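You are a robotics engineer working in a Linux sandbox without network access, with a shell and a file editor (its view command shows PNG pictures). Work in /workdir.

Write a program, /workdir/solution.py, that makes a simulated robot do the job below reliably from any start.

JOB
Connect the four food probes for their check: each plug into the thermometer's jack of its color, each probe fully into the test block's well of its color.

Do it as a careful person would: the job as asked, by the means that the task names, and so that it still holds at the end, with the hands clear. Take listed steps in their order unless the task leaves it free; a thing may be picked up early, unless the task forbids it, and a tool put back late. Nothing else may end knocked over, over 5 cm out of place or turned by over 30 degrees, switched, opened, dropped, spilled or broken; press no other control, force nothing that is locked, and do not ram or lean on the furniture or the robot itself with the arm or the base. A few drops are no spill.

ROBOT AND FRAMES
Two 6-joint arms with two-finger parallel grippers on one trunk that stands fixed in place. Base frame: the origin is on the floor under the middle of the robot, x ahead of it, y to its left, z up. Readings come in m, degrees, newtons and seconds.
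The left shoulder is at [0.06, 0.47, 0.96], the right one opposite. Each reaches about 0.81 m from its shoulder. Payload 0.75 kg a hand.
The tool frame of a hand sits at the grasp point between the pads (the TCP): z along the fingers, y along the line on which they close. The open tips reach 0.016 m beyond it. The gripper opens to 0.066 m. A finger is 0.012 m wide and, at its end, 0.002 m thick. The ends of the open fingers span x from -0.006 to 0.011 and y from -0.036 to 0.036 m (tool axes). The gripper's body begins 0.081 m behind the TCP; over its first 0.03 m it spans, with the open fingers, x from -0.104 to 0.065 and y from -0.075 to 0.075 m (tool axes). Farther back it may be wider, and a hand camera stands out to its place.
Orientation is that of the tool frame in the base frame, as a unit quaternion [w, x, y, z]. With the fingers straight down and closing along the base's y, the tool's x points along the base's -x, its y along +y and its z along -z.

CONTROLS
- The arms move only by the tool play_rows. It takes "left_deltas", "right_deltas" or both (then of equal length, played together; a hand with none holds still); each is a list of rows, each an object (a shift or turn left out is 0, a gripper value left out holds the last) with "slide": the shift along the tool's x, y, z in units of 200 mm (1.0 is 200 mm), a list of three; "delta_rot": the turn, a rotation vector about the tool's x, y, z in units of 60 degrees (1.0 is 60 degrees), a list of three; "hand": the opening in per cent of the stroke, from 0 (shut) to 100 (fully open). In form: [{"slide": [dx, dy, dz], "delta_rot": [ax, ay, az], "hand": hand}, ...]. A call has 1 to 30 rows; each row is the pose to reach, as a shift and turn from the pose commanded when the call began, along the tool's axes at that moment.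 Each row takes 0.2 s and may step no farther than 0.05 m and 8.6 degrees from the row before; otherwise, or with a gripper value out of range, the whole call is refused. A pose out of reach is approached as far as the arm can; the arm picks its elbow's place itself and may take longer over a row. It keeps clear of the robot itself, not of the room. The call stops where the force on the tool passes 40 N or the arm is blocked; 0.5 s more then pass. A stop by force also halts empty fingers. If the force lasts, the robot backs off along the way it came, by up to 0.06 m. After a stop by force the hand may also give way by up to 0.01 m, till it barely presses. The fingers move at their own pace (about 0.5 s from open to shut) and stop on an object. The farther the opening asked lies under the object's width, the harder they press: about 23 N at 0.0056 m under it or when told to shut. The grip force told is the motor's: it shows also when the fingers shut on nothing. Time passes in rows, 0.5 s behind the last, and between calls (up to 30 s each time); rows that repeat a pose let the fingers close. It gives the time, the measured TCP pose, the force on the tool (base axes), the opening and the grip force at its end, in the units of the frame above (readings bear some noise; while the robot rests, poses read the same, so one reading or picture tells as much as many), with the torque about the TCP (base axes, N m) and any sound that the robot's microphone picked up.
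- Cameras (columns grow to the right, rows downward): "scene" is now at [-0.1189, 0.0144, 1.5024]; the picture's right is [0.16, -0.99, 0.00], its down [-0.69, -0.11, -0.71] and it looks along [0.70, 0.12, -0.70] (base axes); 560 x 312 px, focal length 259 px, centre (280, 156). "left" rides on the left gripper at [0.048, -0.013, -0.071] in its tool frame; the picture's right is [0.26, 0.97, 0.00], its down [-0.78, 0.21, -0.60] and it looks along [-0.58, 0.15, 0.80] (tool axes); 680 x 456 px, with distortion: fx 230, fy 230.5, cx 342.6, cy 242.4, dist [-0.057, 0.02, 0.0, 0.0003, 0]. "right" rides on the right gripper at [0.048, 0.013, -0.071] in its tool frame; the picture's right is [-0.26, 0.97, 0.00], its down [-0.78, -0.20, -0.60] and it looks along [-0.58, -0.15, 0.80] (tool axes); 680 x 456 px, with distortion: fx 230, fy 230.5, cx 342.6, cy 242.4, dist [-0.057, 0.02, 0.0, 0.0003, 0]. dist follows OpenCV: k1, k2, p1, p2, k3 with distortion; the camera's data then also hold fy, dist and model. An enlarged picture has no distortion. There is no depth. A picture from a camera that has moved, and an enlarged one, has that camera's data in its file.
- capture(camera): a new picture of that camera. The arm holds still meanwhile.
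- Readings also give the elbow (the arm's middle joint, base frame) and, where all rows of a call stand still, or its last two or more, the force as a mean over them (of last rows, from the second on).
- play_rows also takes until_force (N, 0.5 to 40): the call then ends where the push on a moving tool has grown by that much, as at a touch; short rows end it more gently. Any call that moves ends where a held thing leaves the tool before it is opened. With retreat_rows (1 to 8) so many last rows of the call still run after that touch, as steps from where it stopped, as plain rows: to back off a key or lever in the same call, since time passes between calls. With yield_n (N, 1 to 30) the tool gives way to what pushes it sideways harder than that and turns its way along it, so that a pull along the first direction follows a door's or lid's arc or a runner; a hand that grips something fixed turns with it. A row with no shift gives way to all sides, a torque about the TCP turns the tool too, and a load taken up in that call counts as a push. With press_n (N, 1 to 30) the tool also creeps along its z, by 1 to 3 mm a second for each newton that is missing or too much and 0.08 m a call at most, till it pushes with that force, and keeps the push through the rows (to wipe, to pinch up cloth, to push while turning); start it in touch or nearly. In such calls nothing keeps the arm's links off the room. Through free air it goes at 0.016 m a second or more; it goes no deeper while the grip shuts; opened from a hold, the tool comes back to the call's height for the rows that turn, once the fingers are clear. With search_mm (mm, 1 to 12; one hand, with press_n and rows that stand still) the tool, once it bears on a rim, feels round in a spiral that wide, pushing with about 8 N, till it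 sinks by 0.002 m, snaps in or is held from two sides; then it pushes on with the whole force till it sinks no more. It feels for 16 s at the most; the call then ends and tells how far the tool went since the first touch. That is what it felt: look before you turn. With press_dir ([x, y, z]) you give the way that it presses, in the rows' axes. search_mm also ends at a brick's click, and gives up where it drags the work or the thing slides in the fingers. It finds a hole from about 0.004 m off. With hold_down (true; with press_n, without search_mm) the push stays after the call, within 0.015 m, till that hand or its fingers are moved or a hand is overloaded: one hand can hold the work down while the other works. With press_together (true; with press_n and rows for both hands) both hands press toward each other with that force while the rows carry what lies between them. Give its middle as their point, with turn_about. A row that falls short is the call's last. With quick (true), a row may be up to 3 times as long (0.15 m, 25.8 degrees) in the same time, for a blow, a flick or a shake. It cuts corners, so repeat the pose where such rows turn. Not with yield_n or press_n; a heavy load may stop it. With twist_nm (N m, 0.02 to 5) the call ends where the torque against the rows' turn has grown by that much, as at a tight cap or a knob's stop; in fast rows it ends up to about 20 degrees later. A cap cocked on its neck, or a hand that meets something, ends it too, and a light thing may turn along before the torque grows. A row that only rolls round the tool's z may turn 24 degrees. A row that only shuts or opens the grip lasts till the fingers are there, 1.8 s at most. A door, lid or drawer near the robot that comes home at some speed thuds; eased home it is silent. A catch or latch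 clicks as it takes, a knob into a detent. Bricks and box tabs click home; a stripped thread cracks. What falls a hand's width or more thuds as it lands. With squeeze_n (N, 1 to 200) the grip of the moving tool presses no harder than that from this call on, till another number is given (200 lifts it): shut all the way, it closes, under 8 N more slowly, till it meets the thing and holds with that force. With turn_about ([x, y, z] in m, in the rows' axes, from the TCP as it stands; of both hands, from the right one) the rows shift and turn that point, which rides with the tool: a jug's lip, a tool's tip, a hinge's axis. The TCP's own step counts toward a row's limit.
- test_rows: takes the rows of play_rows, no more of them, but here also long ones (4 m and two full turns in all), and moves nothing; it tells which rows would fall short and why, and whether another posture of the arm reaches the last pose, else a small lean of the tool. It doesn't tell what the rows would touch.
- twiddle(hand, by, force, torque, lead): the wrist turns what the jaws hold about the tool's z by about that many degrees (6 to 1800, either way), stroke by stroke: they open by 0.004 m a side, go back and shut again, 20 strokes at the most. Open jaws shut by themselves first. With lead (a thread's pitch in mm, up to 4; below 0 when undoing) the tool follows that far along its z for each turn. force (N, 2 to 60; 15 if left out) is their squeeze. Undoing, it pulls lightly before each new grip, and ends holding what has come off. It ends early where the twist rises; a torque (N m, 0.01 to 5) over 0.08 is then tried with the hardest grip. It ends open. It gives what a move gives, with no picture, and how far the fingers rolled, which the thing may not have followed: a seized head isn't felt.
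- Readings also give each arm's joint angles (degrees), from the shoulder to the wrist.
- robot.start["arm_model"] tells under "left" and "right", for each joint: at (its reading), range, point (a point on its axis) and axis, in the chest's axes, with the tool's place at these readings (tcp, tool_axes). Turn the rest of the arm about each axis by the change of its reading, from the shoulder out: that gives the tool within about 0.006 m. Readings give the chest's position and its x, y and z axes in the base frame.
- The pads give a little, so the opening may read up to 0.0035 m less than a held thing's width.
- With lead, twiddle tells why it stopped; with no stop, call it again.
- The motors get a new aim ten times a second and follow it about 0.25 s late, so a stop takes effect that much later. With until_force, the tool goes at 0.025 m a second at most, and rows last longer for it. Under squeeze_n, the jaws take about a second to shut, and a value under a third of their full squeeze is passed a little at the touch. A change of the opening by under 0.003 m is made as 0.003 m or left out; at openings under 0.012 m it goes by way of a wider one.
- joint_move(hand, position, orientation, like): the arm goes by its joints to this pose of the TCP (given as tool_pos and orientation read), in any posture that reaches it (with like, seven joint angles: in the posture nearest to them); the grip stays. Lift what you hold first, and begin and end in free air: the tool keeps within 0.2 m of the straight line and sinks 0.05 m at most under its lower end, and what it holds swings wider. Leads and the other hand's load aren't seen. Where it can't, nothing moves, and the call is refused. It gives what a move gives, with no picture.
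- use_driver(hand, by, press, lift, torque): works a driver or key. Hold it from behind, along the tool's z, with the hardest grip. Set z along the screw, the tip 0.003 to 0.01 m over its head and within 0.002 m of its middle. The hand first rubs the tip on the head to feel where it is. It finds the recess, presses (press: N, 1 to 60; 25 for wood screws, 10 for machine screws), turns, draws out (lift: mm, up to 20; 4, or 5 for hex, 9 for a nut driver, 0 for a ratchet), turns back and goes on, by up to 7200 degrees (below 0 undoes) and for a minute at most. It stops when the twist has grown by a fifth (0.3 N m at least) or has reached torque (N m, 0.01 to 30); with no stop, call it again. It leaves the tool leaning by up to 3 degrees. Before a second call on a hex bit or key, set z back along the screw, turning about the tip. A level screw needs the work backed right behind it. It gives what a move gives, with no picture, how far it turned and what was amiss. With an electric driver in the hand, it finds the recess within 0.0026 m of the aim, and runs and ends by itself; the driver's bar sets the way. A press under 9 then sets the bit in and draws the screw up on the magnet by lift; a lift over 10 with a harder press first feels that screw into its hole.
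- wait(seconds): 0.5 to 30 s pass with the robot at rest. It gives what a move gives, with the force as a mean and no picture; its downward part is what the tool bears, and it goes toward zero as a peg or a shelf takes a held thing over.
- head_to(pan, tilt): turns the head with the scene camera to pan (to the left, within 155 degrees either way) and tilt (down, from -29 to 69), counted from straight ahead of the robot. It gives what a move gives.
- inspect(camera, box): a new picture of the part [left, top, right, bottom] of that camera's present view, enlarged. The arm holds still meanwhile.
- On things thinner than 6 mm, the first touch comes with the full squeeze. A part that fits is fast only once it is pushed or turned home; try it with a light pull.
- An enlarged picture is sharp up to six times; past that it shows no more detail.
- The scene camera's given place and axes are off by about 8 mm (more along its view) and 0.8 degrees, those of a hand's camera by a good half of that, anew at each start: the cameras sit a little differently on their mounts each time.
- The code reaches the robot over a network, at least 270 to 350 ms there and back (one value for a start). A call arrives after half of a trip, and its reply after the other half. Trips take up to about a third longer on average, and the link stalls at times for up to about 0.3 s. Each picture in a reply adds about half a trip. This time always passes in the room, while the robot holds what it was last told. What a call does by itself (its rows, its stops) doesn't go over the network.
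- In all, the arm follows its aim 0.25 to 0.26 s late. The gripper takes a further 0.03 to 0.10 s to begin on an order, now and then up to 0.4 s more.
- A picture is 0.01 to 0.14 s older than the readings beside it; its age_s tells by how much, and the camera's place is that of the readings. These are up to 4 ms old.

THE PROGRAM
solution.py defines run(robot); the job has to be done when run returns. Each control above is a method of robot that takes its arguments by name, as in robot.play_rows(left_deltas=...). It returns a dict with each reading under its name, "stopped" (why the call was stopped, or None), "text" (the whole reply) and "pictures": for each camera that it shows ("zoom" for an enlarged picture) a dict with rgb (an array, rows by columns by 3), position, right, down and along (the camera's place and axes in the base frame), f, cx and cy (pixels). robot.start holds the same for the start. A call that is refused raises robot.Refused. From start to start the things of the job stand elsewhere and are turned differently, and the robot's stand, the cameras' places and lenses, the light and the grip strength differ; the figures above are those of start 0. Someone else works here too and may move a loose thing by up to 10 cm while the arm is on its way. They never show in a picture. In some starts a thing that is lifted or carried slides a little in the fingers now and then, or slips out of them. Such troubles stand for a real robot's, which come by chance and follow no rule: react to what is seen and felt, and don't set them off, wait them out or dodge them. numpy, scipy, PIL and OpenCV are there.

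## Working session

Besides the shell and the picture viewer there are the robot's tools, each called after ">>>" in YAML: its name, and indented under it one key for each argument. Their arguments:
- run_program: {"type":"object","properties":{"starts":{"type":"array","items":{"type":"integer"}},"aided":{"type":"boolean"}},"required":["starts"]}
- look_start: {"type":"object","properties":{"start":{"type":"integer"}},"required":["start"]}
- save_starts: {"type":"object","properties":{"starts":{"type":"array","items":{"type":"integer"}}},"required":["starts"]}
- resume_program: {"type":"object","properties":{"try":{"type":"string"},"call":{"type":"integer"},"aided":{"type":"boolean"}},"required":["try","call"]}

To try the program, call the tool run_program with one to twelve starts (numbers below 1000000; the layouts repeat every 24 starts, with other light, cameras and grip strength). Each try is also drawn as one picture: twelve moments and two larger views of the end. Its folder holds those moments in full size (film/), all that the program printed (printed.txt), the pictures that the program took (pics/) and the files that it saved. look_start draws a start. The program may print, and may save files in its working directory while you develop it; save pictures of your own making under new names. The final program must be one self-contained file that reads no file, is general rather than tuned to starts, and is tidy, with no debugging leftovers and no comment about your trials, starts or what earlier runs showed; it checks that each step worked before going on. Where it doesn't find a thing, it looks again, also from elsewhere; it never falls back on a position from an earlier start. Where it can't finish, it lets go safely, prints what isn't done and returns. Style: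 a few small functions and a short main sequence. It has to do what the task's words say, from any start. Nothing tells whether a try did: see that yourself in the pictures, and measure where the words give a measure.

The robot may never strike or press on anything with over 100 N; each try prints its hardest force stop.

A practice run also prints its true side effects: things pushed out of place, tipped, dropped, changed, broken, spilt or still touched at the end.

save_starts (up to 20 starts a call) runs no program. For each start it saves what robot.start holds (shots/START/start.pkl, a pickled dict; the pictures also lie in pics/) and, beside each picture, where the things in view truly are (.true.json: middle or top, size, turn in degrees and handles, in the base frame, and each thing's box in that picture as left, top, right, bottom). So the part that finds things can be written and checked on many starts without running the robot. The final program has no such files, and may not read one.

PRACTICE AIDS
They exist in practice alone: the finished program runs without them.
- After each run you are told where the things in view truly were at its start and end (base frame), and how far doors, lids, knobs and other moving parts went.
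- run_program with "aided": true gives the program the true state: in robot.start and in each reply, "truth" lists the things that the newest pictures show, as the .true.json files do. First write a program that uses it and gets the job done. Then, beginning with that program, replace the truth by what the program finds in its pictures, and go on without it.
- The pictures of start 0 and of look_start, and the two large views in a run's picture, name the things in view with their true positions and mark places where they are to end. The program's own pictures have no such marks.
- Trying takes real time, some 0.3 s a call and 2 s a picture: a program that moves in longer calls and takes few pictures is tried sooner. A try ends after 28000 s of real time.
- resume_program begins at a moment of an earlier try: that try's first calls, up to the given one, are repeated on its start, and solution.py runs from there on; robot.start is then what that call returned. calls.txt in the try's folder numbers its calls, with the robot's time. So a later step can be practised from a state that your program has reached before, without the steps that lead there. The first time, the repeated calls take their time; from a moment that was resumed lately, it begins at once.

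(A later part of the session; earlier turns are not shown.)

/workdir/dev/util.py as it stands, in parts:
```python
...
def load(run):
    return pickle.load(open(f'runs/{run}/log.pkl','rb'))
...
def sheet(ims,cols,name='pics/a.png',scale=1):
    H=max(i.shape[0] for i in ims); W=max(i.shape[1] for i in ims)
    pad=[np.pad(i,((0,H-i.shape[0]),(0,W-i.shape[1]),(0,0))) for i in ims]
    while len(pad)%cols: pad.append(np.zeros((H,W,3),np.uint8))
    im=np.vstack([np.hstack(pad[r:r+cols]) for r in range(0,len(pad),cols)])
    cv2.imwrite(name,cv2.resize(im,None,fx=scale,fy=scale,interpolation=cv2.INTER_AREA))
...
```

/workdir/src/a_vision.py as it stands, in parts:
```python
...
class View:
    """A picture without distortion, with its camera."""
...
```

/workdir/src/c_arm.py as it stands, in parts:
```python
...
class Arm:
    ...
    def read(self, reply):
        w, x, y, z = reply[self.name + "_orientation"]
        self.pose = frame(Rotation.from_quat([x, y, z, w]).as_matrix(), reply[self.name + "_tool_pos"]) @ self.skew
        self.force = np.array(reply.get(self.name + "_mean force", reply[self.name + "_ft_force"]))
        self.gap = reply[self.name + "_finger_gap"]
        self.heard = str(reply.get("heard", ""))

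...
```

```bash
cd /workdir && cat src/b_things.py src/c_arm.py src/d_survey.py src/z_dev.py dev/e7.py dev/util.py
```

```text
# The things of the job

COUNTER = 0.91


class End:
    """A plug or probe. Its frame lies in the middle of its body, with x along the pin."""

    SIZES = {"plug": (0.028, 0.013, 0.014), "probe": (0.050, 0.014, 0.045)}
    EDGE, PIN_RADIUS = 0.00175, 0.0017

    def __init__(self, kind, colour):
        self.kind, self.colour, self.name = kind, colour, f"{colour} {kind}"
        self.length, self.width, self.pin = self.SIZES[kind]
        front, half = self.length / 2, self.width / 2
        self.tip = X * (front + self.pin)
        self.body = grid((-front - 0.008, front + 0.001), *[(-half - 0.001, half + 0.001)] * 2)
        self.needle = grid((front, self.tip[0] + 0.001), *[(-0.002, 0.002)] * 2)
        along = np.linspace(-front + 0.003, front - 0.002, 8)
        self.marks = [(colour, points, weight) for points, weight in (
            (grid(along, (-0.004, 0, 0.004), [half]), 0.8),
            (grid(-front - np.array([0.004, 0.007, 0.011]), [0], [0]), 0.2),
            (grid(along, (-0.014, 0.014), [0]), -0.3),
            (grid((front + 0.007, front + 0.010), (-0.004, 0, 0.004), [half / 2]), -0.3),
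            (grid([-front - 0.012], (-0.007, 0.007), [0]), -0.2))]
        self.pose, self.seated, self.failures = None, False, 0

    def outline(self, eye):
        return [(self.colour, *bar_outline(np.array([self.length, self.width, self.width]) / 2, self.EDGE, eye))]

    def held_outline(self, eye):
        """The outline without the side that the nearer finger covers."""
        (colour, points, outs), = self.outline(eye)
        seen = outs[:, 1] * np.sign(eye[1]) < 0.6
        return [(colour, points[seen], outs[seen])]

    def pin_outline(self, eye):
        """The part of the pin's silhouette that shows beyond the body."""
        end = self.tip - X * self.PIN_RADIUS
        across = unit(np.cross(X, end - eye))
        ahead = unit(np.cross(end - eye, across))
        a = np.linspace(-0.9, 0.9, 21)[:, None]
        cap = np.cos(a) * ahead * np.sign(ahead[0]) + np.sin(a) * across
        axis = end - np.outer(np.arange(0, self.pin - 0.002, 0.0005), X)
        outs = np.vstack([cap, np.repeat([across, -across], len(axis), 0)])
        points = np.vstack([end + 0 * cap, axis, axis]) + self.PIN_RADIUS * outs
        height = points[:, 2] + (eye[2] - points[:, 2]) * (points[:, 0] - self.length / 2) / (points[:, 0] - eye[0])
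        seen = height > self.width / 2 + 0.001
        return points[seen], outs[seen]


class Box:
    """The thermometer or the test block. Its frame lies amid the row of sockets, with x into the box."""

    PITCH, DISC, HEIGHT = 0.036, 0.01204, 0.03
    LABEL = np.array([[0.00535, -0.01373], [0.02185, -0.01373], [0.02185, 0.01373], [0.00535, 0.01373]])
    LABEL = np.c_[LABEL, np.full(4, 0.02613)]
    SPOTS = np.vstack([ring(0.008, 8), grid((0.009, 0.018), (-0.01, -0.004, 0.004, 0.01), [0.02613])])
    PLACES = np.outer(np.array([1.5, 0.5, -0.5, -1.5]) * PITCH, Y)
    GAPS = grid([0], np.arange(-2, 3) * PITCH, (-0.006, 0.006, 0.019))
    CORNERS = grid((-0.002, 0.08), (-0.087, 0.087), (-0.027, 0.028))

    def __init__(self, order, pose):
        self.places, self.pose = dict(zip(order, self.PLACES)), pose
        self.pushed = False

    def socket(self, colour):
        return self.pose @ frame(shift=self.places[colour])

    def marks(self, origin=np.zeros(3)):
        return [(colour, points + at - origin, weight) for colour, at in self.places.items()
                for points, weight in ((self.SPOTS, 0.25), (ring(0.016, 8), -0.1))]

    def outline(self, origin=np.zeros(3)):
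        rims = [(colour, shape + at - origin) for colour, at in self.places.items()
                for shape in (ring(self.DISC, 72), self.LABEL)]
        return lambda eye: [(colour, *rim_outline(rim, eye, 0.001)) for colour, rim in rims]


def finger_outline(gap):
    """The silhouette of the open fingertips, in the tool's frame."""
    tip = np.array([[0.0083, 0.0075, 0.001], [0.005, 0.0015, 0.016], [0.005, 0, 0.016],
                    [-0.005, 0, 0.016], [-0.0076, 0, 0.001]]) + Y * gap / 2
    return lambda eye: [("dark", *rim_outline(tip * [1, side, 1], eye, 0.0005, closed=False)) for side in (-1, 1)]


def finger_solids(gap):
    wedge = np.vstack([grid((-0.006, 0.006), (0, 0.002), [0.0165]), grid((-0.03, 0.03), (0, 0.04), [-0.055])])
    return [(wedge + Y * (gap / 2 - 0.0005)) * [1, side, 1] for side in (-1, 1)]


# The arms

DOWN = np.diag([-1.0, 1.0, -1.0])
ARM, HAND = 0.606, 0.2
OPEN = 0.066


def path(start, goal, step):
    """Poses that lead straight from start to goal."""
    shift, turn = goal[:3, 3] - start[:3, 3], twist(goal @ inv(start))[3:]
    n = int(max(1, np.ceil(np.linalg.norm(shift) / step), np.ceil(np.linalg.norm(turn) / np.radians(7.5))))
    return [moved(turned(start, turn * i / n), shift * i / n) for i in range(1, n + 1)]


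class Arm:
    """One arm: its readings, the pose it was last told (aim) and its camera."""

    def __init__(self, robot, name):
        self.robot, self.name = robot, name
        self.side = 1 if name == "left" else -1
        self.shoulder = np.array([0.06, 0.47 * self.side, 0.96])
        self.skew = np.eye(4)
        self.read(robot.start)
        self.aim = self.pose
        self.camera = View(robot.start["pictures"][name])
        self.mount = self.given_mount = inv(self.pose) @ self.camera.pose
        self.bias = np.zeros(3)
        self.holding = None

    def read(self, reply):
        w, x, y, z = reply[self.name + "_orientation"]
        self.pose = frame(Rotation.from_quat([x, y, z, w]).as_matrix(), reply[self.name + "_tool_pos"]) @ self.skew
        self.force = np.array(reply.get(self.name + "_mean force", reply[self.name + "_ft_force"]))
        self.gap = reply[self.name + "_finger_gap"]
        self.heard = str(reply.get("heard", ""))

    def set_skew(self, skew):
        """Takes the tool to be turned by this much from its reading."""
        change = inv(self.skew) @ skew
        self.pose, self.aim, self.skew = self.pose @ change, self.aim @ change, skew

    def posture(self, pose):
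        """For a pose of the tool: the way from shoulder to wrist, and the wrist's bend and roll in degrees."""
        pose = pose @ inv(self.skew)
        way = apply(pose, -HAND * Z) - self.shoulder
        length = np.linalg.norm(way)
        slope = np.arcsin(way[2] / length) - np.arccos(min(length / ARM, 1))
        forearm = (np.cos(slope) * unit(way * [1, 1, 0]) + np.sin(slope) * Z) @ pose[:3, :3]
        return way, np.degrees(np.arccos(forearm[2])), np.degrees(np.arctan2(forearm[1], -forearm[0]))

    def spare(self, pose):
        """How much reach is left at a pose; below 0 where the arm can't take it."""
        way, bend, roll = self.posture(pose)
        return min(ARM - np.linalg.norm(way), (126 - bend) * 0.003, (175 - abs(roll)) * 0.003)

    def drawn_in(self, pose, spare):
        """The pose, shifted toward the shoulder if it leaves less reach than this."""
        way = self.posture(pose)[0]
        flat = np.linalg.norm(way[:2])
        return moved(pose, way * [1, 1, 0] * min(0, np.sqrt((ARM - spare) ** 2 - way[2] ** 2) / flat - 1))

    def play(self, poses, gap=None):
        for first in range(0, len(poses), 30):
            rows, start = [], self.aim @ inv(self.skew)
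            for pose in poses[first:first + 30]:
                self.aim = self.drawn_in(pose, 0.002)
                step = twist(inv(start) @ self.aim @ inv(self.skew))
                rows.append({"slide": (step[:3] / 0.2).tolist(), "delta_rot": (np.degrees(step[3:]) / 60).tolist()})
                if gap is not None:
                    rows[-1]["hand"] = float(100 * gap / OPEN)
            reply = self.robot.play_rows(**{self.name + "_deltas": rows})
            self.read(reply)
            if reply["stopped"]:
                self.aim = self.pose
                raise Trouble(reply["stopped"])

    def go(self, *goals, step=0.035, gap=None):
        legs = zip((self.aim, *goals), goals)
        self.play([pose for start, goal in legs for pose in path(start, goal, step)], gap)

    def travel(self, goal, gap=None):
        """A long move, which turns the wrist the way round that its joint allows."""
        via = []
        if abs(self.posture(self.aim)[2] - self.posture(goal)[2]) > 160:
            middle = (self.aim[:3, 3] + goal[:3, 3]) / 2
            out = middle - self.shoulder
            via = [turned(frame(DOWN, middle), Z * np.arctan2(out[1], out[0]))]
        self.go(*via, self.drawn_in(goal, 0.008), gap=gap)

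    def close_in(self, goal, way, gap=None):
        """Comes up to a pose along a fixed way, so that the joints lag as they did the last time."""
        goal = self.aim @ inv(self.pose) @ goal
        back = moved(goal, -0.028 * way)
        self.play(path(self.aim, back, 0.02) + [back] + path(back, goal, 0.006), gap)

    def set_gap(self, gap):
        self.play([self.aim] * 3, gap)

    def park(self):
        self.set_skew(np.eye(4))
        spot = frame(DOWN, [0.25, 0.52 * self.side, 1.15])
        if np.abs(self.aim - spot).max() > 1e-3:
            self.travel(spot)

    def look(self, points, margin):
        """An enlarged picture of the hand's camera that shows these points."""
        camera = self.camera
        camera.pose = self.pose @ self.mount
        pixels = np.clip(camera.project(points), 0, camera.size)
        half = camera.size / 2 * np.clip(np.max((np.ptp(pixels, axis=0) + 2 * margin) / camera.size), 1 / 6, 1)
        middle = np.clip((pixels.max(0) + pixels.min(0)) / 2, half, camera.size - half)
        box = np.r_[middle - half, middle + half].round().tolist()
        view = View(self.robot.inspect(camera=self.name, box=box)["pictures"]["zoom"])
        self.pose = view.pose @ inv(self.given_mount) @ self.skew
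        view.pose = self.pose @ self.mount
        return view

    def fingers(self):
        return [apply(self.pose, solid) for solid in finger_solids(self.gap)]

    def find_fingertips(self):
        """Learns where the camera truly sits, from the open fingertips. Tells whether it saw them."""
        view = self.look(apply(self.pose, grid([0], (-0.035, 0.035), [0.014])), 45)
        view.pose, outline = self.mount, finger_outline(self.gap)
        marks = [("dark", points - side * 0.0007 * outs, side)
                 for _, points, outs in outline(view.eye) for side in (-1, 1)]
        guesses = [frame(shift=unit(0.016 * Z - view.eye) * depth) for depth in np.arange(-0.012, 0.013, 0.003)]
        pose, share = fit(view, outline, [seek(view, marks, guesses, 0.018, 0.0008)[0]], 0.005, 0.001, (10, 6, 4, 3, 3))
        note("fingers", view, outline, pose, share=share)  # DEV
        if share > 0.6:
            self.mount = inv(pose) @ self.mount
        return share > 0.6


# The survey from the head


def take_overview(robot, tilt):
    """Two enlarged pictures of the counter from the head camera, joined side by side."""
    robot.head_to(pan=0, tilt=tilt)
    whole = View(robot.capture(camera="scene")["pictures"]["scene"])
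    pixels = whole.project(grid((0.19, 0.64), (-0.58, 0.58), [COUNTER]))
    low, high = pixels.min(0), pixels.max(0)
    size = whole.size * min(np.max((high - low) / whole.size / [2, 1]), 0.5)
    left, top = np.clip((low + high) / 2 - size * [1, 0.5], 0, whole.size - size * [2, 1])
    tiles = [robot.inspect(camera="scene", box=[float(v) for v in (x, top, x + size[0], top + size[1])])
             for x in (left, left + size[0])]
    tiles = [tile["pictures"]["zoom"] for tile in tiles]
    return View({**tiles[0], "rgb": np.hstack([tile["rgb"] for tile in tiles])})


import pickle
np.set_printoptions(precision=4, suppress=True, linewidth=200)
LOG, NOTES = [], []
def mm(T):
    t = twist(T); return f"{np.round(t[:3]*1e3,1)} {np.round(np.degrees(t[3:]),1)}"
def note(tag, view=None, outline=None, pose=None, **data):
    pts = None
    if outline is not None:
        pts = np.vstack([view.project(apply(pose, p)) for _, p, _ in outline((inv(pose) @ view.pose)[:3, 3])]).astype(np.float32)
    NOTES.append(dict(call=len(LOG), tag=tag, pts=pts, pose=pose, clear=None if view is None else np.packbits(view.clear > .5), shape=None if view is None else view.clear.shape, **data))
def say(*a):
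    NOTES.append(dict(call=len(LOG), tag='say', text=' '.join(str(x) for x in a)))
class Recorder:
    def __init__(s, robot):
        s.robot, s.start, s.Refused = robot, robot.start, robot.Refused
    def __getattr__(s, name):
        def call(**k):
            r = getattr(s.robot, name)(**k)
            LOG.append((name, k, {**r, 'pictures': {n: {a: b for a, b in p.items() if a != 'rgb'} for n, p in r.get('pictures', {}).items()}}))
            return r
        return call
_run = run
def run(robot):
    try:
        _run(Recorder(robot))
    finally:
        pickle.dump((LOG, NOTES, {**robot.start, 'pictures': {n: {a: b for a, b in p.items() if a != 'rgb'} for n, p in robot.start['pictures'].items()}}), open('log.pkl', 'wb'))
def run(robot):
    arms=[Arm(robot,n) for n in ('left','right')]
    for a in arms: a.park()
    take_overview(robot,47)
    for a in arms:
        a.travel(turned(frame(DOWN,[.34,.25*a.side,.985]),Z*a.side*np.pi/2),gap=OPEN); ok=a.find_fingertips(); print(ok,round(NOTES[-1]['share'],2),mm(NOTES[-1]['pose']))
import pickle
np.set_printoptions(precision=4,suppress=True,linewidth=200)
def load(run):
    return pickle.load(open(f'runs/{run}/log.pkl','rb'))
def draw(view,outline,pose,img=None):
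    if img is None: img=np.ascontiguousarray(view.rgb.clip(0,255).astype(np.uint8)[:,:,::-1])
    for what,p,o in outline((inv(pose)@view.pose)[:3,3]):
        for u in view.project(apply(pose,p)): cv2.circle(img,(int(u[0]*16),int(u[1]*16)),10,(255,0,255),-1,cv2.LINE_AA,4)
    return img
def sheet(ims,cols,name='pics/a.png',scale=1):
    H=max(i.shape[0] for i in ims); W=max(i.shape[1] for i in ims)
    pad=[np.pad(i,((0,H-i.shape[0]),(0,W-i.shape[1]),(0,0))) for i in ims]
    while len(pad)%cols: pad.append(np.zeros((H,W,3),np.uint8))
    im=np.vstack([np.hstack(pad[r:r+cols]) for r in range(0,len(pad),cols)])
    cv2.imwrite(name,cv2.resize(im,None,fx=scale,fy=scale,interpolation=cv2.INTER_AREA))
def mm(T):
    t=twist(T); return f"{np.round(t[:3]*1e3,2)} {np.round(np.degrees(t[3:]),2)}"
def show(trace,pad=25,scale=3,gain=1.0):
    v=trace[0][0]; px=np.vstack([t[2] for t in trace]); px=px[v.holds(px)]; lo=np.maximum(px.min(0)-pad,0).astype(int); hi=np.minimum(px.max(0)+pad,v.size).astype(int)
    im=np.ascontiguousarray((255*(v.rgb/255).clip(0,1)**gain).astype(np.uint8)[lo[1]:hi[1],lo[0]:hi[0],::-1]); im=cv2.resize(im,None,fx=scale,fy=scale,interpolation=cv2.INTER_CUBIC)
    for _,what,p,n,g,c in trace:
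        for a,b,w in zip(p,p+n*g[:,None],c):
            cv2.circle(im,tuple(((a-lo+.5)*scale*16-8).astype(int)),14,(255,0,255),-1,cv2.LINE_AA,4)
            if w>.2: cv2.circle(im,tuple(((b-lo+.5)*scale*16-8).astype(int)),14,(0,255,0),-1,cv2.LINE_AA,4)
    return im
```

```bash
cd /workdir && cat dev/e6.py && cat an10.py && cat m.py && ls runs | tail -30 && ls runs/012_start24 runs/012_start24/pics
```

```text
ORD={'bench thermometer':('red','yellow','green','blue'),'test block':('green','red','blue','yellow')}
SH={'plug':(.028,.013,.0018,.014,.0017,.0015),'probe':(.050,.014,.0017,.045,.0017,.0017)}
def tag(t,**k): LOG[-1][2].update(tag=t,**k)
def held(S,col,socket=None):
    def outline(eye):
        (_,p,o),(_,n,m)=part_outline(S,col)(eye)
        k=o[:,1]*np.sign(eye[1])<.6
        out=[(col,p[k],o[k])]
        if socket is not None:
            q,e=apply(inv(socket),n),apply(inv(socket),eye)
            r=np.linalg.norm((q+(e-q)*(q[:,:1]/(q[:,:1]-e[0])))[:,1:],axis=1)
            k=(r>.004)&(r<.011); out.append((col,n[k],-m[k]))
        return out
    return outline
def best(v,outline,guess,spread,col,depths,**k):
    u=unit(guess[:3,3]-v.eye)
    return max((fit([v],outline,moved(guess,u*d),spread,**k) for d in depths),key=lambda x:x[1][col])
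def job(robot,a,kind,box,col,pitch,back,T,offsets):
    print('=====',kind,col,pitch,back)
    S=SH[kind]; body=lambda e:part_outline(S,col)(e)[:1]
    ext=np.array([[x,y,z] for x in (-S[0]-.008,S[3]) for y in (-.008,.008) for z in (-.008,.008)])
    at=frame(shift=sockets(ORD[box])[col])
    def trueS(): t=T[box]; return frame([0,0,np.radians(t['yaw']+90)],t['centre'])@frame(shift=[-0.039,0,0.002])@at
    def truth(): return np.round((apply(inv(trueS()),T[col+' '+kind]['centre'])+X*(S[0]+S[3]+.008)/2)*1e3,1),T[box]['centre'][:2],T[box]['yaw']
    B=trueS()
    c=np.array(T[col+' '+kind]['centre']); ends=np.array(T[col+' lead']['corners'])
    e=ends[np.argmin(np.linalg.norm(ends-c,axis=1))]; d=c-e
    P=frame([0,0,np.arctan2(d[1],d[0])],e)@frame(shift=[S[0]+.008,0,0])
    G=frame(frame(-Y*np.radians(pitch))[:3,:3]@DOWN,[-back,0,0])@frame(shift=-Z*.0105)
    a.jump(moved(P@G,Z*.07)); a.go(moved(P@G,Z*.03),gap=.035)
    v=a.look(apply(P,ext),40); P,sc=seek(v,part_marks(S,col),P,.02,.0015,range(-10,11,5)); P,sh=fit([v],body,P,[.02]*3+[.1]*3); tag('part',fit=P)
    P=frame([0,0,np.arctan2(P[1,0],P[0,0])],P[:3,3])
    a.go(moved(P@G,Z*.02)); 
    for k in range(5):
        z=a.pose[2,3]; a.go(moved(a.aim,-Z*.008),step=.004); a.rep('down')
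        if k>1 and z-a.pose[2,3]<.003: break
    a.go(moved(a.aim,Z*.004),gap=0,hold=3); H=inv(a.pose)@P
    a.go(moved(a.aim,Z*.07))
    v=a.look(apply(a.pose@H,ext),30); P,sc=seek(v,part_marks(S,col),a.pose@H,.008,.001,[0]); P,sh=best(v,held(S,col),P,[.01]*3+[.01,.05,.01],col,(-.008,-.004,0,.004,.008)); tag('held',fit=P)
    H=inv(a.pose)@P; print('H',mm(G@H),round(sh[col],2),a.gap)
    sext=np.vstack([ring(np.zeros(3),.016,8),LABEL])
    marks=[(c,p-at[:3,3],w) for c,p,w in box_marks(ORD[box]) if c==col]
    bo=lambda eye:[(c,p-at[:3,3],o) for c,p,o in box_outline(ORD[box])(eye+at[:3,3])]
    tipc=X*S[3]
    def goal(off,dy,dz):
        eye=(inv(H)@a.mount)[:3,3]; u=unit(tipc-eye)
        return B@frame(shift=-tipc-u*off/u[0]+[0,dy,dz])@inv(H),B[:3,:3]@u
    def see(first=False,inhand=True,pin=False):
        nonlocal B,H
        v=a.look(np.vstack([apply(a.pose@H,ext),apply(B,sext)]),40 if first else 10)
        T.update({t['name']:t for t in LOG[-1][2]['truth']})
        if first: B,sc=seek(v,marks,B,.025,.0015,[0])
        B,shb=best(v,bo,B,[.01]*3+[.05]*3,col,(-.008,0,.008))
        P=a.pose@H; P1,sh=best(v,held(S,col,inv(P)@B if pin else None),P,[.003]*3+[.01,.03,.01],col,(-.002,0,.002),reaches=(16,10,6,4,3,3))
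        if inhand: H=inv(a.pose)@P1
        tag('servo',fit=P1,box=B,col=col,kind=kind)
        tip=inv(B)@a.pose@H@frame(shift=tipc); w=B[:3,:3].T@unit(apply(a.pose@H,tipc)-v.eye); hit=tip[:3,3]-w*tip[0,3]/w[0]
        print('  tip',mm(tip),'hit',np.round(hit[1:]*1e3,1),'slip',np.round((apply(inv(P)@P1,tipc)-tipc)*1e3,1),round(shb[col],2),round(sh[col],2),'true',*truth())
        return tip,hit
    lag=np.eye(4)
    def approach(off,dy,dz):
        nonlocal lag
        want,u=goal(off,dy,dz); A=lag@want; bk=moved(A,-u*.03)
        a.play(a.rows(a.aim,bk,.03)+[bk]+a.rows(bk,A,.006)); lag=A@inv(a.pose); return u
    a.go(moved(goal(.022,0,-.008)[0],Z*.03-X*.03))
    approach(.022,0,-.008); see(True); approach(.012,0,-.006); see(pin=kind=='probe'); approach(.010,0,-.006); see(pin=kind=='probe')
    ax=lambda:(inv(a.aim)[:3,:3]@B[:3,0]).tolist()
    def told(): print('   >',[l[:260] for l in a.reply['text'].split('\n') if not l.startswith(('left_','right_','left j','right j','chest','head'))],'F',a.force)
    for i,(dy,dz) in enumerate(offsets):
        for it in range(3):
            u=approach(.005,dy,dz); tip,hit=see(inhand=False)
            if np.linalg.norm(hit[1:]-[dy,dz])<.0005: break
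        a.go(moved(a.aim,u/u[0]*(-tip[0,3])),step=.002,hold=1)
        a.go(a.aim,hold=4,press_n=8,press_dir=ax(),search_mm=4); told(); a.aim=a.pose
        see(inhand=False)
        if i<len(offsets)-1:
            a.go(moved(a.aim,-B[:3,0]*(.02+max(0,truth()[0][0])/1e3)),step=.004); see()
    if truth()[0][0]>4:
        for f in (15,25,25):
            a.go(a.aim,hold=14,press_n=f,press_dir=ax(),yield_n=3); told(); a.aim=a.pose; see(inhand=False)
    a.go(a.aim,gap=.025,hold=3); a.go(moved(a.aim,Z*.10-X*.04))
    r=robot.inspect(camera='scene',box=[200,100,400,212]); LOG.append(('capture',{},r,None)); T.update({t['name']:t for t in r['truth']})
    print('after',truth())
def run(robot):
  try:
    T={t['name']:t for t in robot.start['truth']}
    L,R=Arm(robot,'left'),Arm(robot,'right')
    job(robot,R,'probe','test block','red',5,.03,T,[(0,0),(.002,0),(0,.002),(-.001,-.002),(0,0)])
    R.jump(frame(DOWN,[.25,-.52,1.15]))
    job(robot,L,'plug','bench thermometer','green',5,.019,T,[(0,0),(.002,0),(0,.002),(-.001,-.002),(0,0)])
  finally:
    pickle.dump(LOG,open('log.pkl','wb'))
import json,numpy as np
ORD={'plug':('red','yellow','green','blue'),'probe':('green','red','blue','yellow')}
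SHO={'L':np.array([.06,.47,.96]),'R':np.array([.06,-.47,.96])}
def wrist(p,yaw,th,ro):
    th,ro=np.radians([th,ro]); o=.2*np.array([-np.sin(th),np.cos(th)*np.sin(ro),np.cos(th)*np.cos(ro)])
    c,s=np.cos(yaw),np.sin(yaw); return p+np.array([c*o[0]-s*o[1],s*o[0]+c*o[1],o[2]])
for s in range(24):
    T={t['name']:t for t in json.load(open(f'shots/{s}/pics/000_scene.true.json'))['things']}
    px=[t['centre'][0] for n,t in T.items() if n=='measuring jug']
    ledge=px[0]-.112 if px else [x for x in (.513,.563,.613) if x>max(T[b]['centre'][0] for b in('bench thermometer','test block'))+.04][0]
    out=[]
    for kind,box,back in (('plug','bench thermometer',.019),('probe','test block',.03)):
        for i,col in enumerate(ORD[kind]):
            if col+' '+kind not in T: out.append('?'); continue
            c=np.array(T[col+' '+kind]['centre']); c[2]=.926; yaw=np.pi/2*(1 if kind=='plug' else -1)
            c[1]-=np.sin(yaw)*(back-(.011 if kind=='plug' else .0065))
            tgt=np.array([ledge-.078-back,T[box]['centre'][1]+(1.5-i)*.036,.949]); opts=[]
            for h in 'LR':
                for th in range(-10,31,5):
                    dp=np.linalg.norm(wrist(c,yaw,th,0)-SHO[h])
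                    if dp>.592: continue
                    ros=[ro for ro in range(-60,61,5) if np.linalg.norm(wrist(tgt,0,th,ro)-SHO[h])<.585]
                    if ros: ro=min(ros,key=abs); opts.append((abs(ro)+.8*abs(th-5),h,th,ro))
            out.append('%s%3d/%3d'%min(opts)[1:] if opts else '   --   ')
    print('%2d'%s,'gap',[round((ledge-.039-T[b]['centre'][0])*1e3) for b in('bench thermometer','test block')],' | '.join(out))
import sys,cv2,numpy as np
# m.py out cols files...
out=sys.argv[1]; cols=int(sys.argv[2]); fs=sys.argv[3:]
ims=[cv2.imread(f) for f in fs]
H=max(i.shape[0] for i in ims); W=max(i.shape[1] for i in ims)
pad=[]
for i,f in zip(ims,fs):
    c=np.zeros((H,W,3),np.uint8); c[:i.shape[0],:i.shape[1]]=i
    cv2.putText(c,f.split('/')[-1],(3,14),0,0.5,(255,255,0),1); pad.append(c)
while len(pad)%cols: pad.append(np.zeros((H,W,3),np.uint8))
cv2.imwrite(out,np.vstack([np.hstack(pad[r:r+cols]) for r in range(0,len(pad),cols)]))
002_start1
004_start0
005_start0
006_start0
007_start1
007_start13
007_start21
007_start7
008_start0
009_start0
010_start0
011_start0
012_start24
012_start25
012_start26
012_start27
012_start28
012_start29
012_start30
012_start31
012_start32
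012_start33
012_start34
012_start35
runs/012_start24:
calls.txt
film
film.png
log.pkl
pics
printed.txt
solution.py

runs/012_start24/pics:
000_left.json
000_left.png
000_right.json
000_right.png
000_scene.json
000_scene.png
005_scene.json
005_scene.png
006_zoom.json
006_zoom.png
007_zoom.json
007_zoom.png
009_zoom.json
009_zoom.png
012_zoom.json
012_zoom.png
```

View /workdir/start0/pics/000_scene.png

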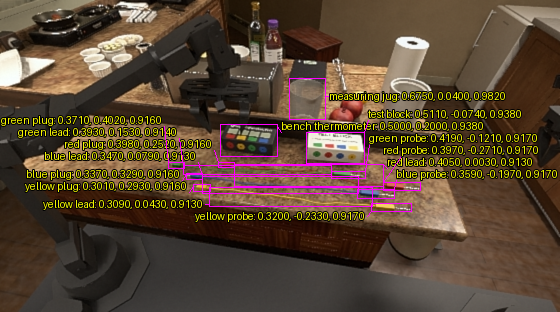

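```bash
cd /workdir && cat > dev/lib.py <<'EOF'
import glob, json, sys, pickle
src=''.join(open(f).read() for f in sorted(glob.glob('/workdir/src/[a-y]_*.py')))
src='\n'.join(l for l in src.split('\n') if not l.endswith('# DEV'))
exec(src)
exec(open('/workdir/dev/util.py').read())
def pic(run,n,cam='zoom'):
    j=json.load(open(f'/workdir/runs/{run}/pics/{n:03d}_{cam}.json'))
    j['rgb']=cv2.imread(f'/workdir/runs/{run}/pics/{n:03d}_{cam}.png')[:,:,::-1]
    return j
def logpic(run,L,n,cam='zoom'):
    j=dict(L[n-1][2]['pictures'][cam]); j['rgb']=cv2.imread(f'/workdir/runs/{run}/pics/{n:03d}_{cam}.png')[:,:,::-1]
    return j
def overview(run):
    L,N,S=load(run)
    ns=[i+1 for i,(n,k,r) in enumerate(L) if n=='inspect' and k['camera']=='scene'][:2]
    t=[logpic(run,L,n) for n in ns]
    T={}
    for r in [S]+[L[n-1][2] for n in [ns[0]-1]+ns]:
        T.update({x['name']:x for x in r.get('truth',[])})
    return View({**t[0],'rgb':np.hstack([x['rgb'] for x in t])}),T
def bgr(v): return np.ascontiguousarray(v.rgb.clip(0,255).astype(np.uint8)[:,:,::-1])
EOF
cat > t1.py <<'EOF'
exec(open('dev/lib.py').read())
ims=[]
for s in range(24,30):
    v,T=overview(f'012_start{s}'); print(v.size,v.f,v.centre,len(T)); ims.append(bgr(v))
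sheet(ims,1,scale=0.9)
EOF
rm -f pics/a.png; python3 t1.py; cat runs/012_start24/calls.txt; cat runs/012_start24/pics/006_zoom.json
```

```text
1 2.5 s play_rows
2 4.0 s play_rows
3 5.5 s head_to
4 5.8 s capture
5 6.3 s inspect
6 6.9 s inspect
7 10.6 s play_rows
8 10.9 s inspect
9 14.7 s play_rows
10 15.1 s inspect
{"position": [-0.1203, 0.0002, 1.4985], "right": [0.0026, -1.0, 0.0], "down": [-0.7325, -0.0019, -0.6807], "along": [0.6807, 0.0017, -0.7325], "f": 620.1, "cx": 559.3, "cy": 124.3, "age_s": 0.025}[ WARN:0@0.215] global loadsave.cpp:275 findDecoder imread_('/workdir/runs/012_start24/pics/005_zoom.png'): can't open/read file: check file path/integrity
Traceback (most recent call last):
  File "/workdir/t1.py", line 4, in <module>
    v,T=overview(f'012_start{s}'); print(v.size,v.f,v.centre,len(T)); ims.append(bgr(v))
        ~~~~~~~~^^^^^^^^^^^^^^^^^
  File "<string>", line 16, in overview
  File "<string>", line 11, in logpic
TypeError: 'NoneType' object is not subscriptable
```

View /workdir/pics/a.png

```text
The path /workdir/pics/a.png does not exist. Please provide a valid path.
```

```bash
cd /workdir && python3 - <<'EOF'
import re
s=open('dev/lib.py').read()
old=s[s.index('def logpic'):s.index('def overview')]
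new='''def picfile(run,L,n):
    fs=sorted(f for f in glob.glob(f'/workdir/runs/{run}/pics/*.png') if not f.split('/')[-1].startswith('000'))
    k=sum(len(r['pictures']) for _,_,r in L[:n-1])
    return fs[k]
def logpic(run,L,n,cam='zoom'):
    j=dict(L[n-1][2]['pictures'][cam]); j['rgb']=cv2.imread(picfile(run,L,n))[:,:,::-1]
    return j
'''
open('dev/lib.py','w').write(s.replace(old,new))
EOF
python3 -c "
import pickle
L,N,S=pickle.load(open('runs/012_start24/log.pkl','rb'))
for n,k,r in L: print(n,list(r['pictures']), len(r.get('truth',[])))
"
rm -f pics/a.png; python3 t1.py
```

```text
play_rows [] 12
play_rows [] 12
head_to [] 12
capture ['scene'] 12
inspect ['zoom'] 12
inspect ['zoom'] 12
play_rows [] 16
inspect ['zoom'] 16
play_rows [] 16
inspect ['zoom'] 16
[1120  312] 620.1 [558.8 123.8] 14
[1120  312] 619.8 [560.7 123.9] 16
[1120  312] 620.3 [562.  123.9] 16
[1120  312] 619.7 [562.4 122.5] 16
[1120  312] 619.7 [561.7 122.8] 17
[1120  312] 619.4 [561.6 122. ] 14
```

View /workdir/pics/a.png

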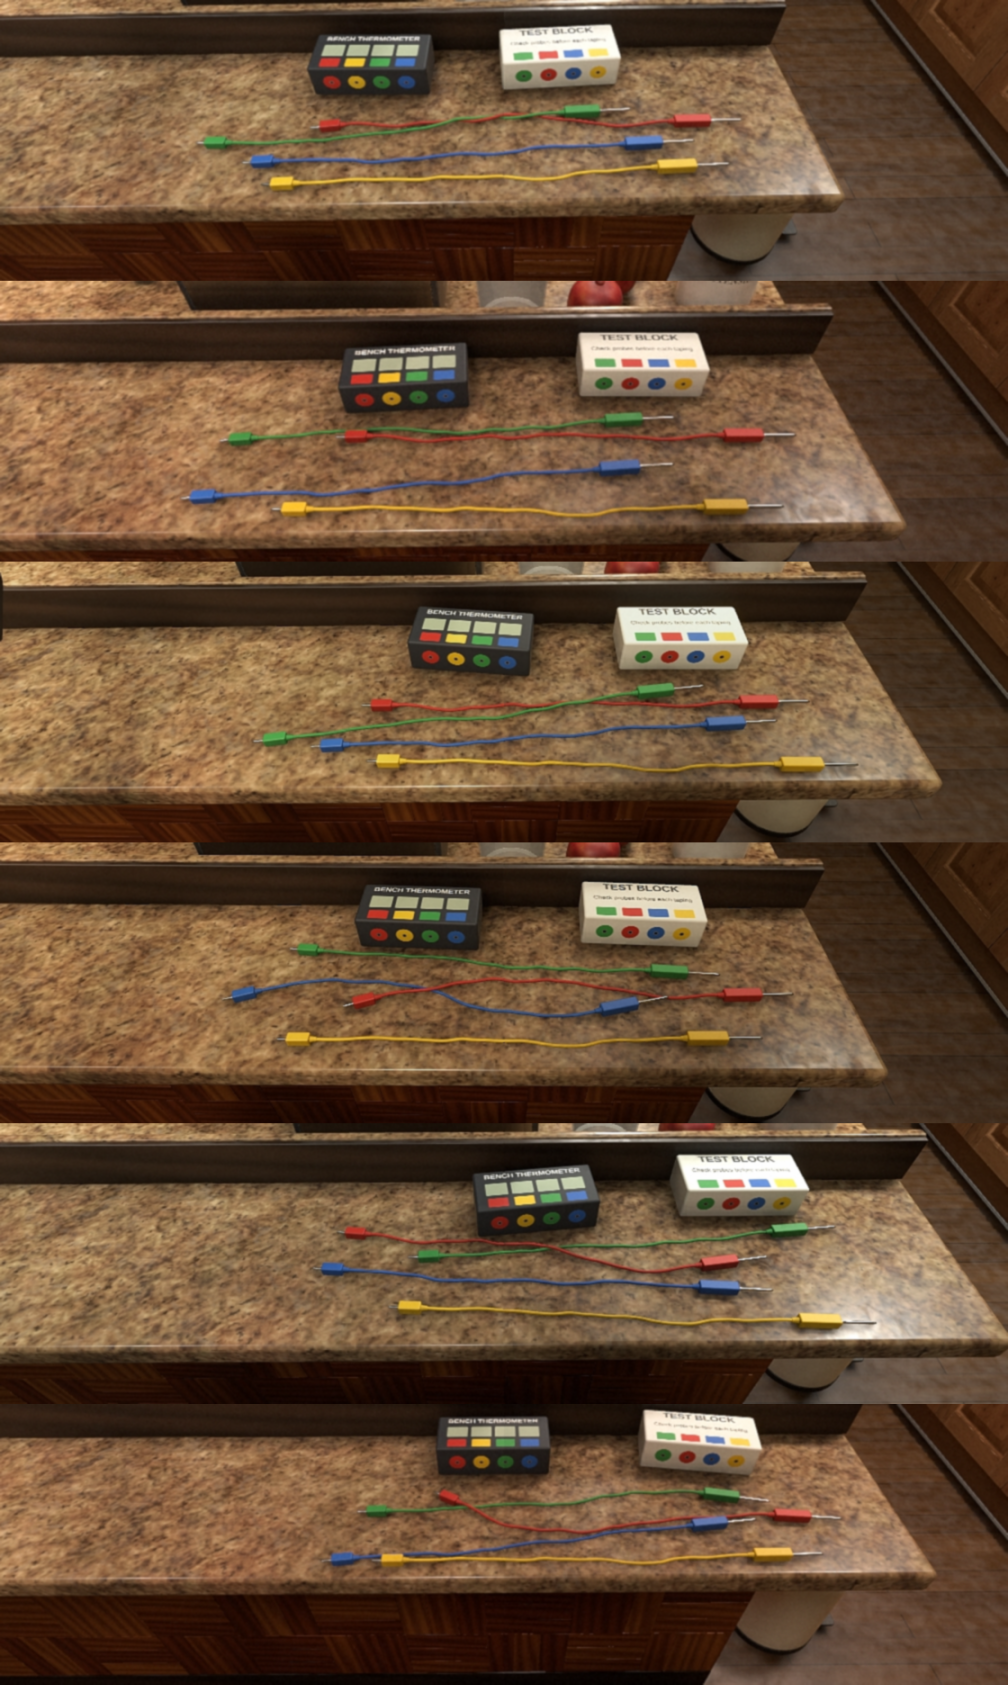

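```bash
cd /workdir && cat >> dev/lib.py <<'EOF'
def notepic(run,L,n,gain=1.0):
    """picture of a note with its outline"""
    k=max(i+1 for i in range(n['call']) if L[i][2]['pictures'])
    im=cv2.imread(picfile(run,L,k)); im=(255*(im/255)**gain).astype(np.uint8)
    if n['pts'] is not None:
        for u in n['pts'][::2]:
            if abs(u).max()<3000: cv2.circle(im,(int(u[0]*16),int(u[1]*16)),12,(255,0,255),-1,cv2.LINE_AA,4)
    txt=f"{n['call']} {n['tag']} "+' '.join(f'{k}={v:.2f}' if isinstance(v,(float,np.floating)) else f'{k}={v}' for k,v in n.items() if k not in ('call','tag','pts','pose','clear','shape') and not isinstance(v,np.ndarray))
    cv2.putText(im,txt,(3,20),0,0.7,(0,0,0),4); cv2.putText(im,txt,(3,20),0,0.7,(255,255,0),2)
    return im
EOF
cat > t2.py <<'EOF'
exec(open('dev/lib.py').read())
ims=[]
for s in (24,29,31,34):
    run=f'012_start{s}'; L,N,S=load(run)
    for n in N: ims.append(notepic(run,L,n))
sheet(ims,2,scale=0.8)
EOF
rm -f pics/a.png; python3 t2.py
```

```text
(no output)
```

View /workdir/pics/a.png

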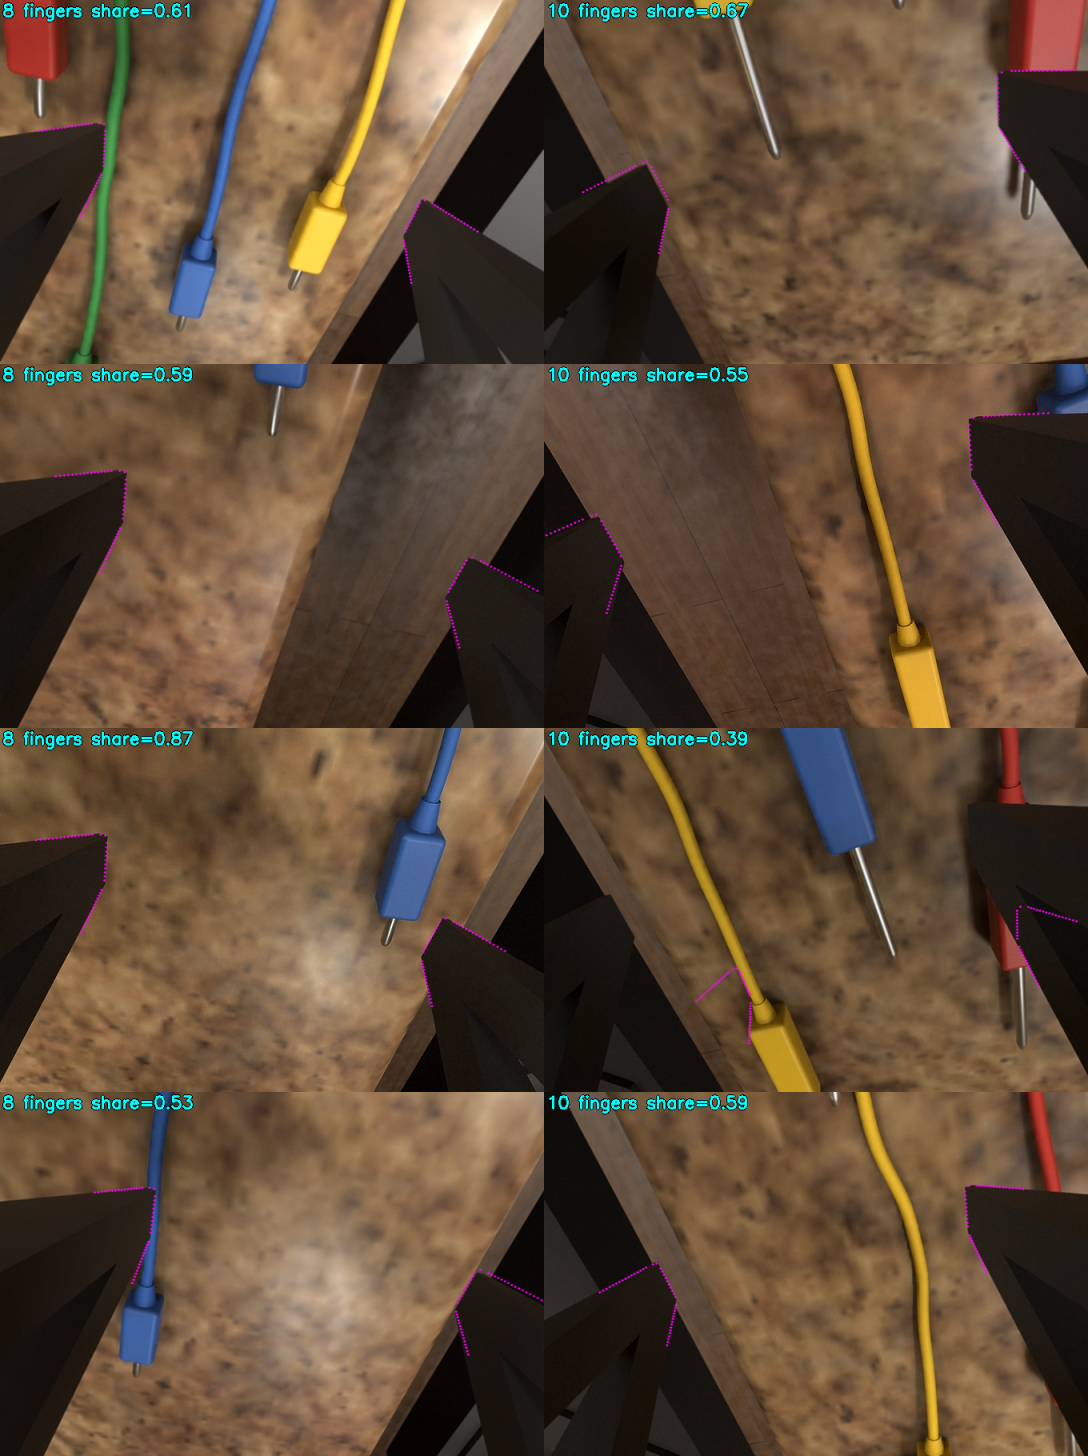

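```bash
cd /workdir && cat dev/kin.py; cat dev/arm.py | head -70; python3 -c "
import pickle,pprint
L,N,S=pickle.load(open('runs/012_start24/log.pkl','rb'))
pprint.pprint(S['arm_model'],width=200,compact=True); print([k for k in S]); print([k for k in L[0][2]])
"
```

```text
IDX=[0,1,3,4,5,6]
class Kin:
    def __init__(s,m,chest):
        s.at=np.radians(np.array(m['at'])[IDX]); s.pt=np.array(m['point'])[IDX]+chest; s.ax=np.array(m['axis'])[IDX]
        s.ax/=np.linalg.norm(s.ax,axis=1)[:,None]
        s.p=np.array(m['tcp'])+chest; s.R=Rot.from_matrix(np.array(m['tool_axes']).T).as_matrix()
    def fk(s,q):
        R=np.eye(3); t=np.zeros(3); A=[];P=[]
        for a,p,d in zip(s.ax,s.pt,q-s.at):
            A.append(R@a); P.append(R@p+t)
            Ri=rot(a*d); t=R@(p-Ri@p)+t; R=R@Ri
        p=R@s.p+t
        J=np.array([np.r_[np.cross(a,p-o),a] for a,o in zip(A,P)]).T
        return p,R@s.R,J
    def ik(s,p,R,q):
        q=q.copy()
        for _ in range(20):
            p1,R1,J=s.fk(q); e=np.r_[p-p1,rv(R@R1.T)]
            q+=np.linalg.solve(J,e)
            if np.abs(e).max()<1e-7: break
        return q


LOG = []
DOWN = np.diag([-1.0, 1.0, -1.0])
JOINTS = [0, 1, 3, 4, 5, 6]


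def between(a, b, share):
    turn = Rotation.from_matrix(b[:3, :3] @ a[:3, :3].T).as_rotvec()
    return frame(frame(turn * share)[:3, :3] @ a[:3, :3], a[:3, 3] + share * (b[:3, 3] - a[:3, 3]))


def moved(pose, shift):
    return frame(shift=shift) @ pose


class Arm:
    """One arm: its readings, the pose it was last told, its camera and its kinematics."""

    def __init__(self, robot, name):
        self.robot, self.name = robot, name
        self.read(robot.start)
        self.aim = self.pose
        pic, model = robot.start["pictures"][name], robot.start["arm_model"][name]
        self.camera = View(pic)
        self.mount = inv(self.pose) @ self.camera.pose
        chest = np.array(robot.start["chest position"])
        self.zero = np.radians(model["at"])[JOINTS]
        self.limits = np.radians(model["range"])[JOINTS]
        self.pivots, self.axes = np.array(model["point"])[JOINTS] + chest, unit(np.array(model["axis"])[JOINTS])
        self.tool = frame(Rotation.from_matrix(np.transpose(model["tool_axes"])).as_matrix(), model["tcp"] + chest)

    def read(self, reply):
        w, x, y, z = reply[self.name + "_orientation"]
        self.pose = frame(Rotation.from_quat([x, y, z, w]).as_matrix(), reply[self.name + "_tool_pos"])
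        self.joints = np.radians(reply[self.name + "_joint angles"])[JOINTS]
        self.force = np.array(reply[self.name + "_ft_force"])
        self.gap, self.stopped = reply[self.name + "_finger_gap"], reply["stopped"]
        self.reply = reply

    def call(self, control, **arguments):
        reply = getattr(self.robot, control)(**arguments)
        if self.name + "_tool_pos" in reply:
            self.read(reply)
        LOG.append((control, arguments, dict(reply), self.aim.copy()))
        return reply

    def forward(self, joints):
        """The tool's pose at these joint angles, and the Jacobian."""
        T, lines = np.eye(4), []
        for axis, pivot, angle in zip(self.axes, self.pivots, joints - self.zero):
            lines.append((T[:3, :3] @ axis, apply(T, pivot)))
            turn = cv2.Rodrigues(axis * angle)[0]
            T = T @ frame(turn, pivot - turn @ pivot)
        T = T @ self.tool
        axes, pivots = np.array(lines).transpose(1, 0, 2)
        return T, np.c_[np.cross(axes, T[:3, 3] - pivots), axes].T

    def jump(self, pose):
        x, y, z, w = Rotation.from_matrix(pose[:3, :3]).as_quat().tolist()
        self.call("joint_move", hand=self.name, position=pose[:3, 3].tolist(), orientation=[w, x, y, z])
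        self.aim = pose

    def play(self, poses, gap=None, **options):
        for first in range(0, len(poses), 30):
            rows = []
            for pose in poses[first:first + 30]:
                step = twist(inv(self.aim) @ pose)
                rows.append({"slide": (step[:3] / 0.2).tolist(), "delta_rot": (np.degrees(step[3:]) / 60).tolist()})
                if gap is not None:
{'left': {'at': [48.89, -4.36, 0.0, 78.84, -0.04, 106.32, 48.81],
          'axis': [[0.0, 0.0, -1.0], [0.7535, 0.6574, 0.0], [0.0, 0.0, 0.0], [0.7535, 0.6574, 0.0], [-0.6335, 0.726, -0.2677], [0.7534, 0.6576, 0.0006], [0.0087, -0.0109, 0.9999]],
          'point': [[0.06, 0.47, -0.048], [0.06, 0.47, 0.0], [0.06, 0.47, 0.0], [0.084, 0.4424, 0.3037], [0.2107, 0.2972, 0.3572], [0.2741, 0.2246, 0.384], [0.2732, 0.2258, 0.2792]],
          'range': [[-175.0, 175.0], [-104.0, 70.0], [0.0, 0.0], [2.0, 178.0], [-175.0, 175.0], [-105.0, 126.0], [-175.0, 175.0]],
          'slides': [False, False, False, False, False, False, False],
          'tcp': [0.2724, 0.2268, 0.1842],
          'tool_axes': [[-1.0, 0.0005, 0.0079], [0.0005, 0.9999, 0.0109], [-0.0079, 0.0109, -0.9999]]},
 'right': {'at': [-0.12, -19.09, 0.0, 90.89, 0.06, 108.94, 0.08],
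           'axis': [[0.0, 0.0, 1.0], [0.0021, 1.0, 0.0], [0.0, 0.0, 0.0], [0.0021, 1.0, 0.0], [0.95, -0.002, 0.3123], [0.0018, 1.0, 0.0009], [-0.013, 0.001, -0.9999]],
           'point': [[0.06, -0.47, -0.0481], [0.06, -0.47, 0.0], [0.06, -0.47, 0.0], [0.0182, -0.4699, 0.303], [0.2082, -0.4703, 0.3654], [0.3032, -0.4705, 0.3967], [0.3018, -0.4704, 0.2919]],
           'range': [[-175.0, 175.0], [-104.0, 70.0], [0.0, 0.0], [2.0, 178.0], [-175.0, 175.0], [-105.0, 126.0], [-175.0, 175.0]],
           'slides': [False, False, False, False, False, False, False],
           'tcp': [0.3007, -0.4703, 0.1969],
           'tool_axes': [[-0.9999, 0.0039, 0.0122], [0.0039, 1.0, 0.0009], [-0.0122, 0.001, -0.9999]]}}
['stopped', 'text', 'time_s', 'left_tool_pos', 'left_orientation', 'left_ft_force', 'left_wrist_torque', 'left_finger_gap', 'left_grasp_force', 'left_joint angles', 'left_elbow', 'right_tool_pos', 'right_orientation', 'right_ft_force', 'right_wrist_torque', 'right_finger_gap', 'right_grasp_force', 'right_joint angles', 'right_elbow', 'chest position', 'chest axes', 'head pan, tilt', 'truth', 'pictures', 'arm_model']
['stopped', 'text', 'time_s', 'left_tool_pos', 'left_orientation', 'left_ft_force', 'left_wrist_torque', 'left_finger_gap', 'left_grasp_force', 'left_joint angles', 'left_elbow', 'right_tool_pos', 'right_orientation', 'right_ft_force', 'right_wrist_torque', 'right_finger_gap', 'right_grasp_force', 'right_joint angles', 'right_elbow', "left joints allow a turn about the tool's z of", 'chest position', 'chest axes', 'head pan, tilt', 'truth', 'pictures']
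```

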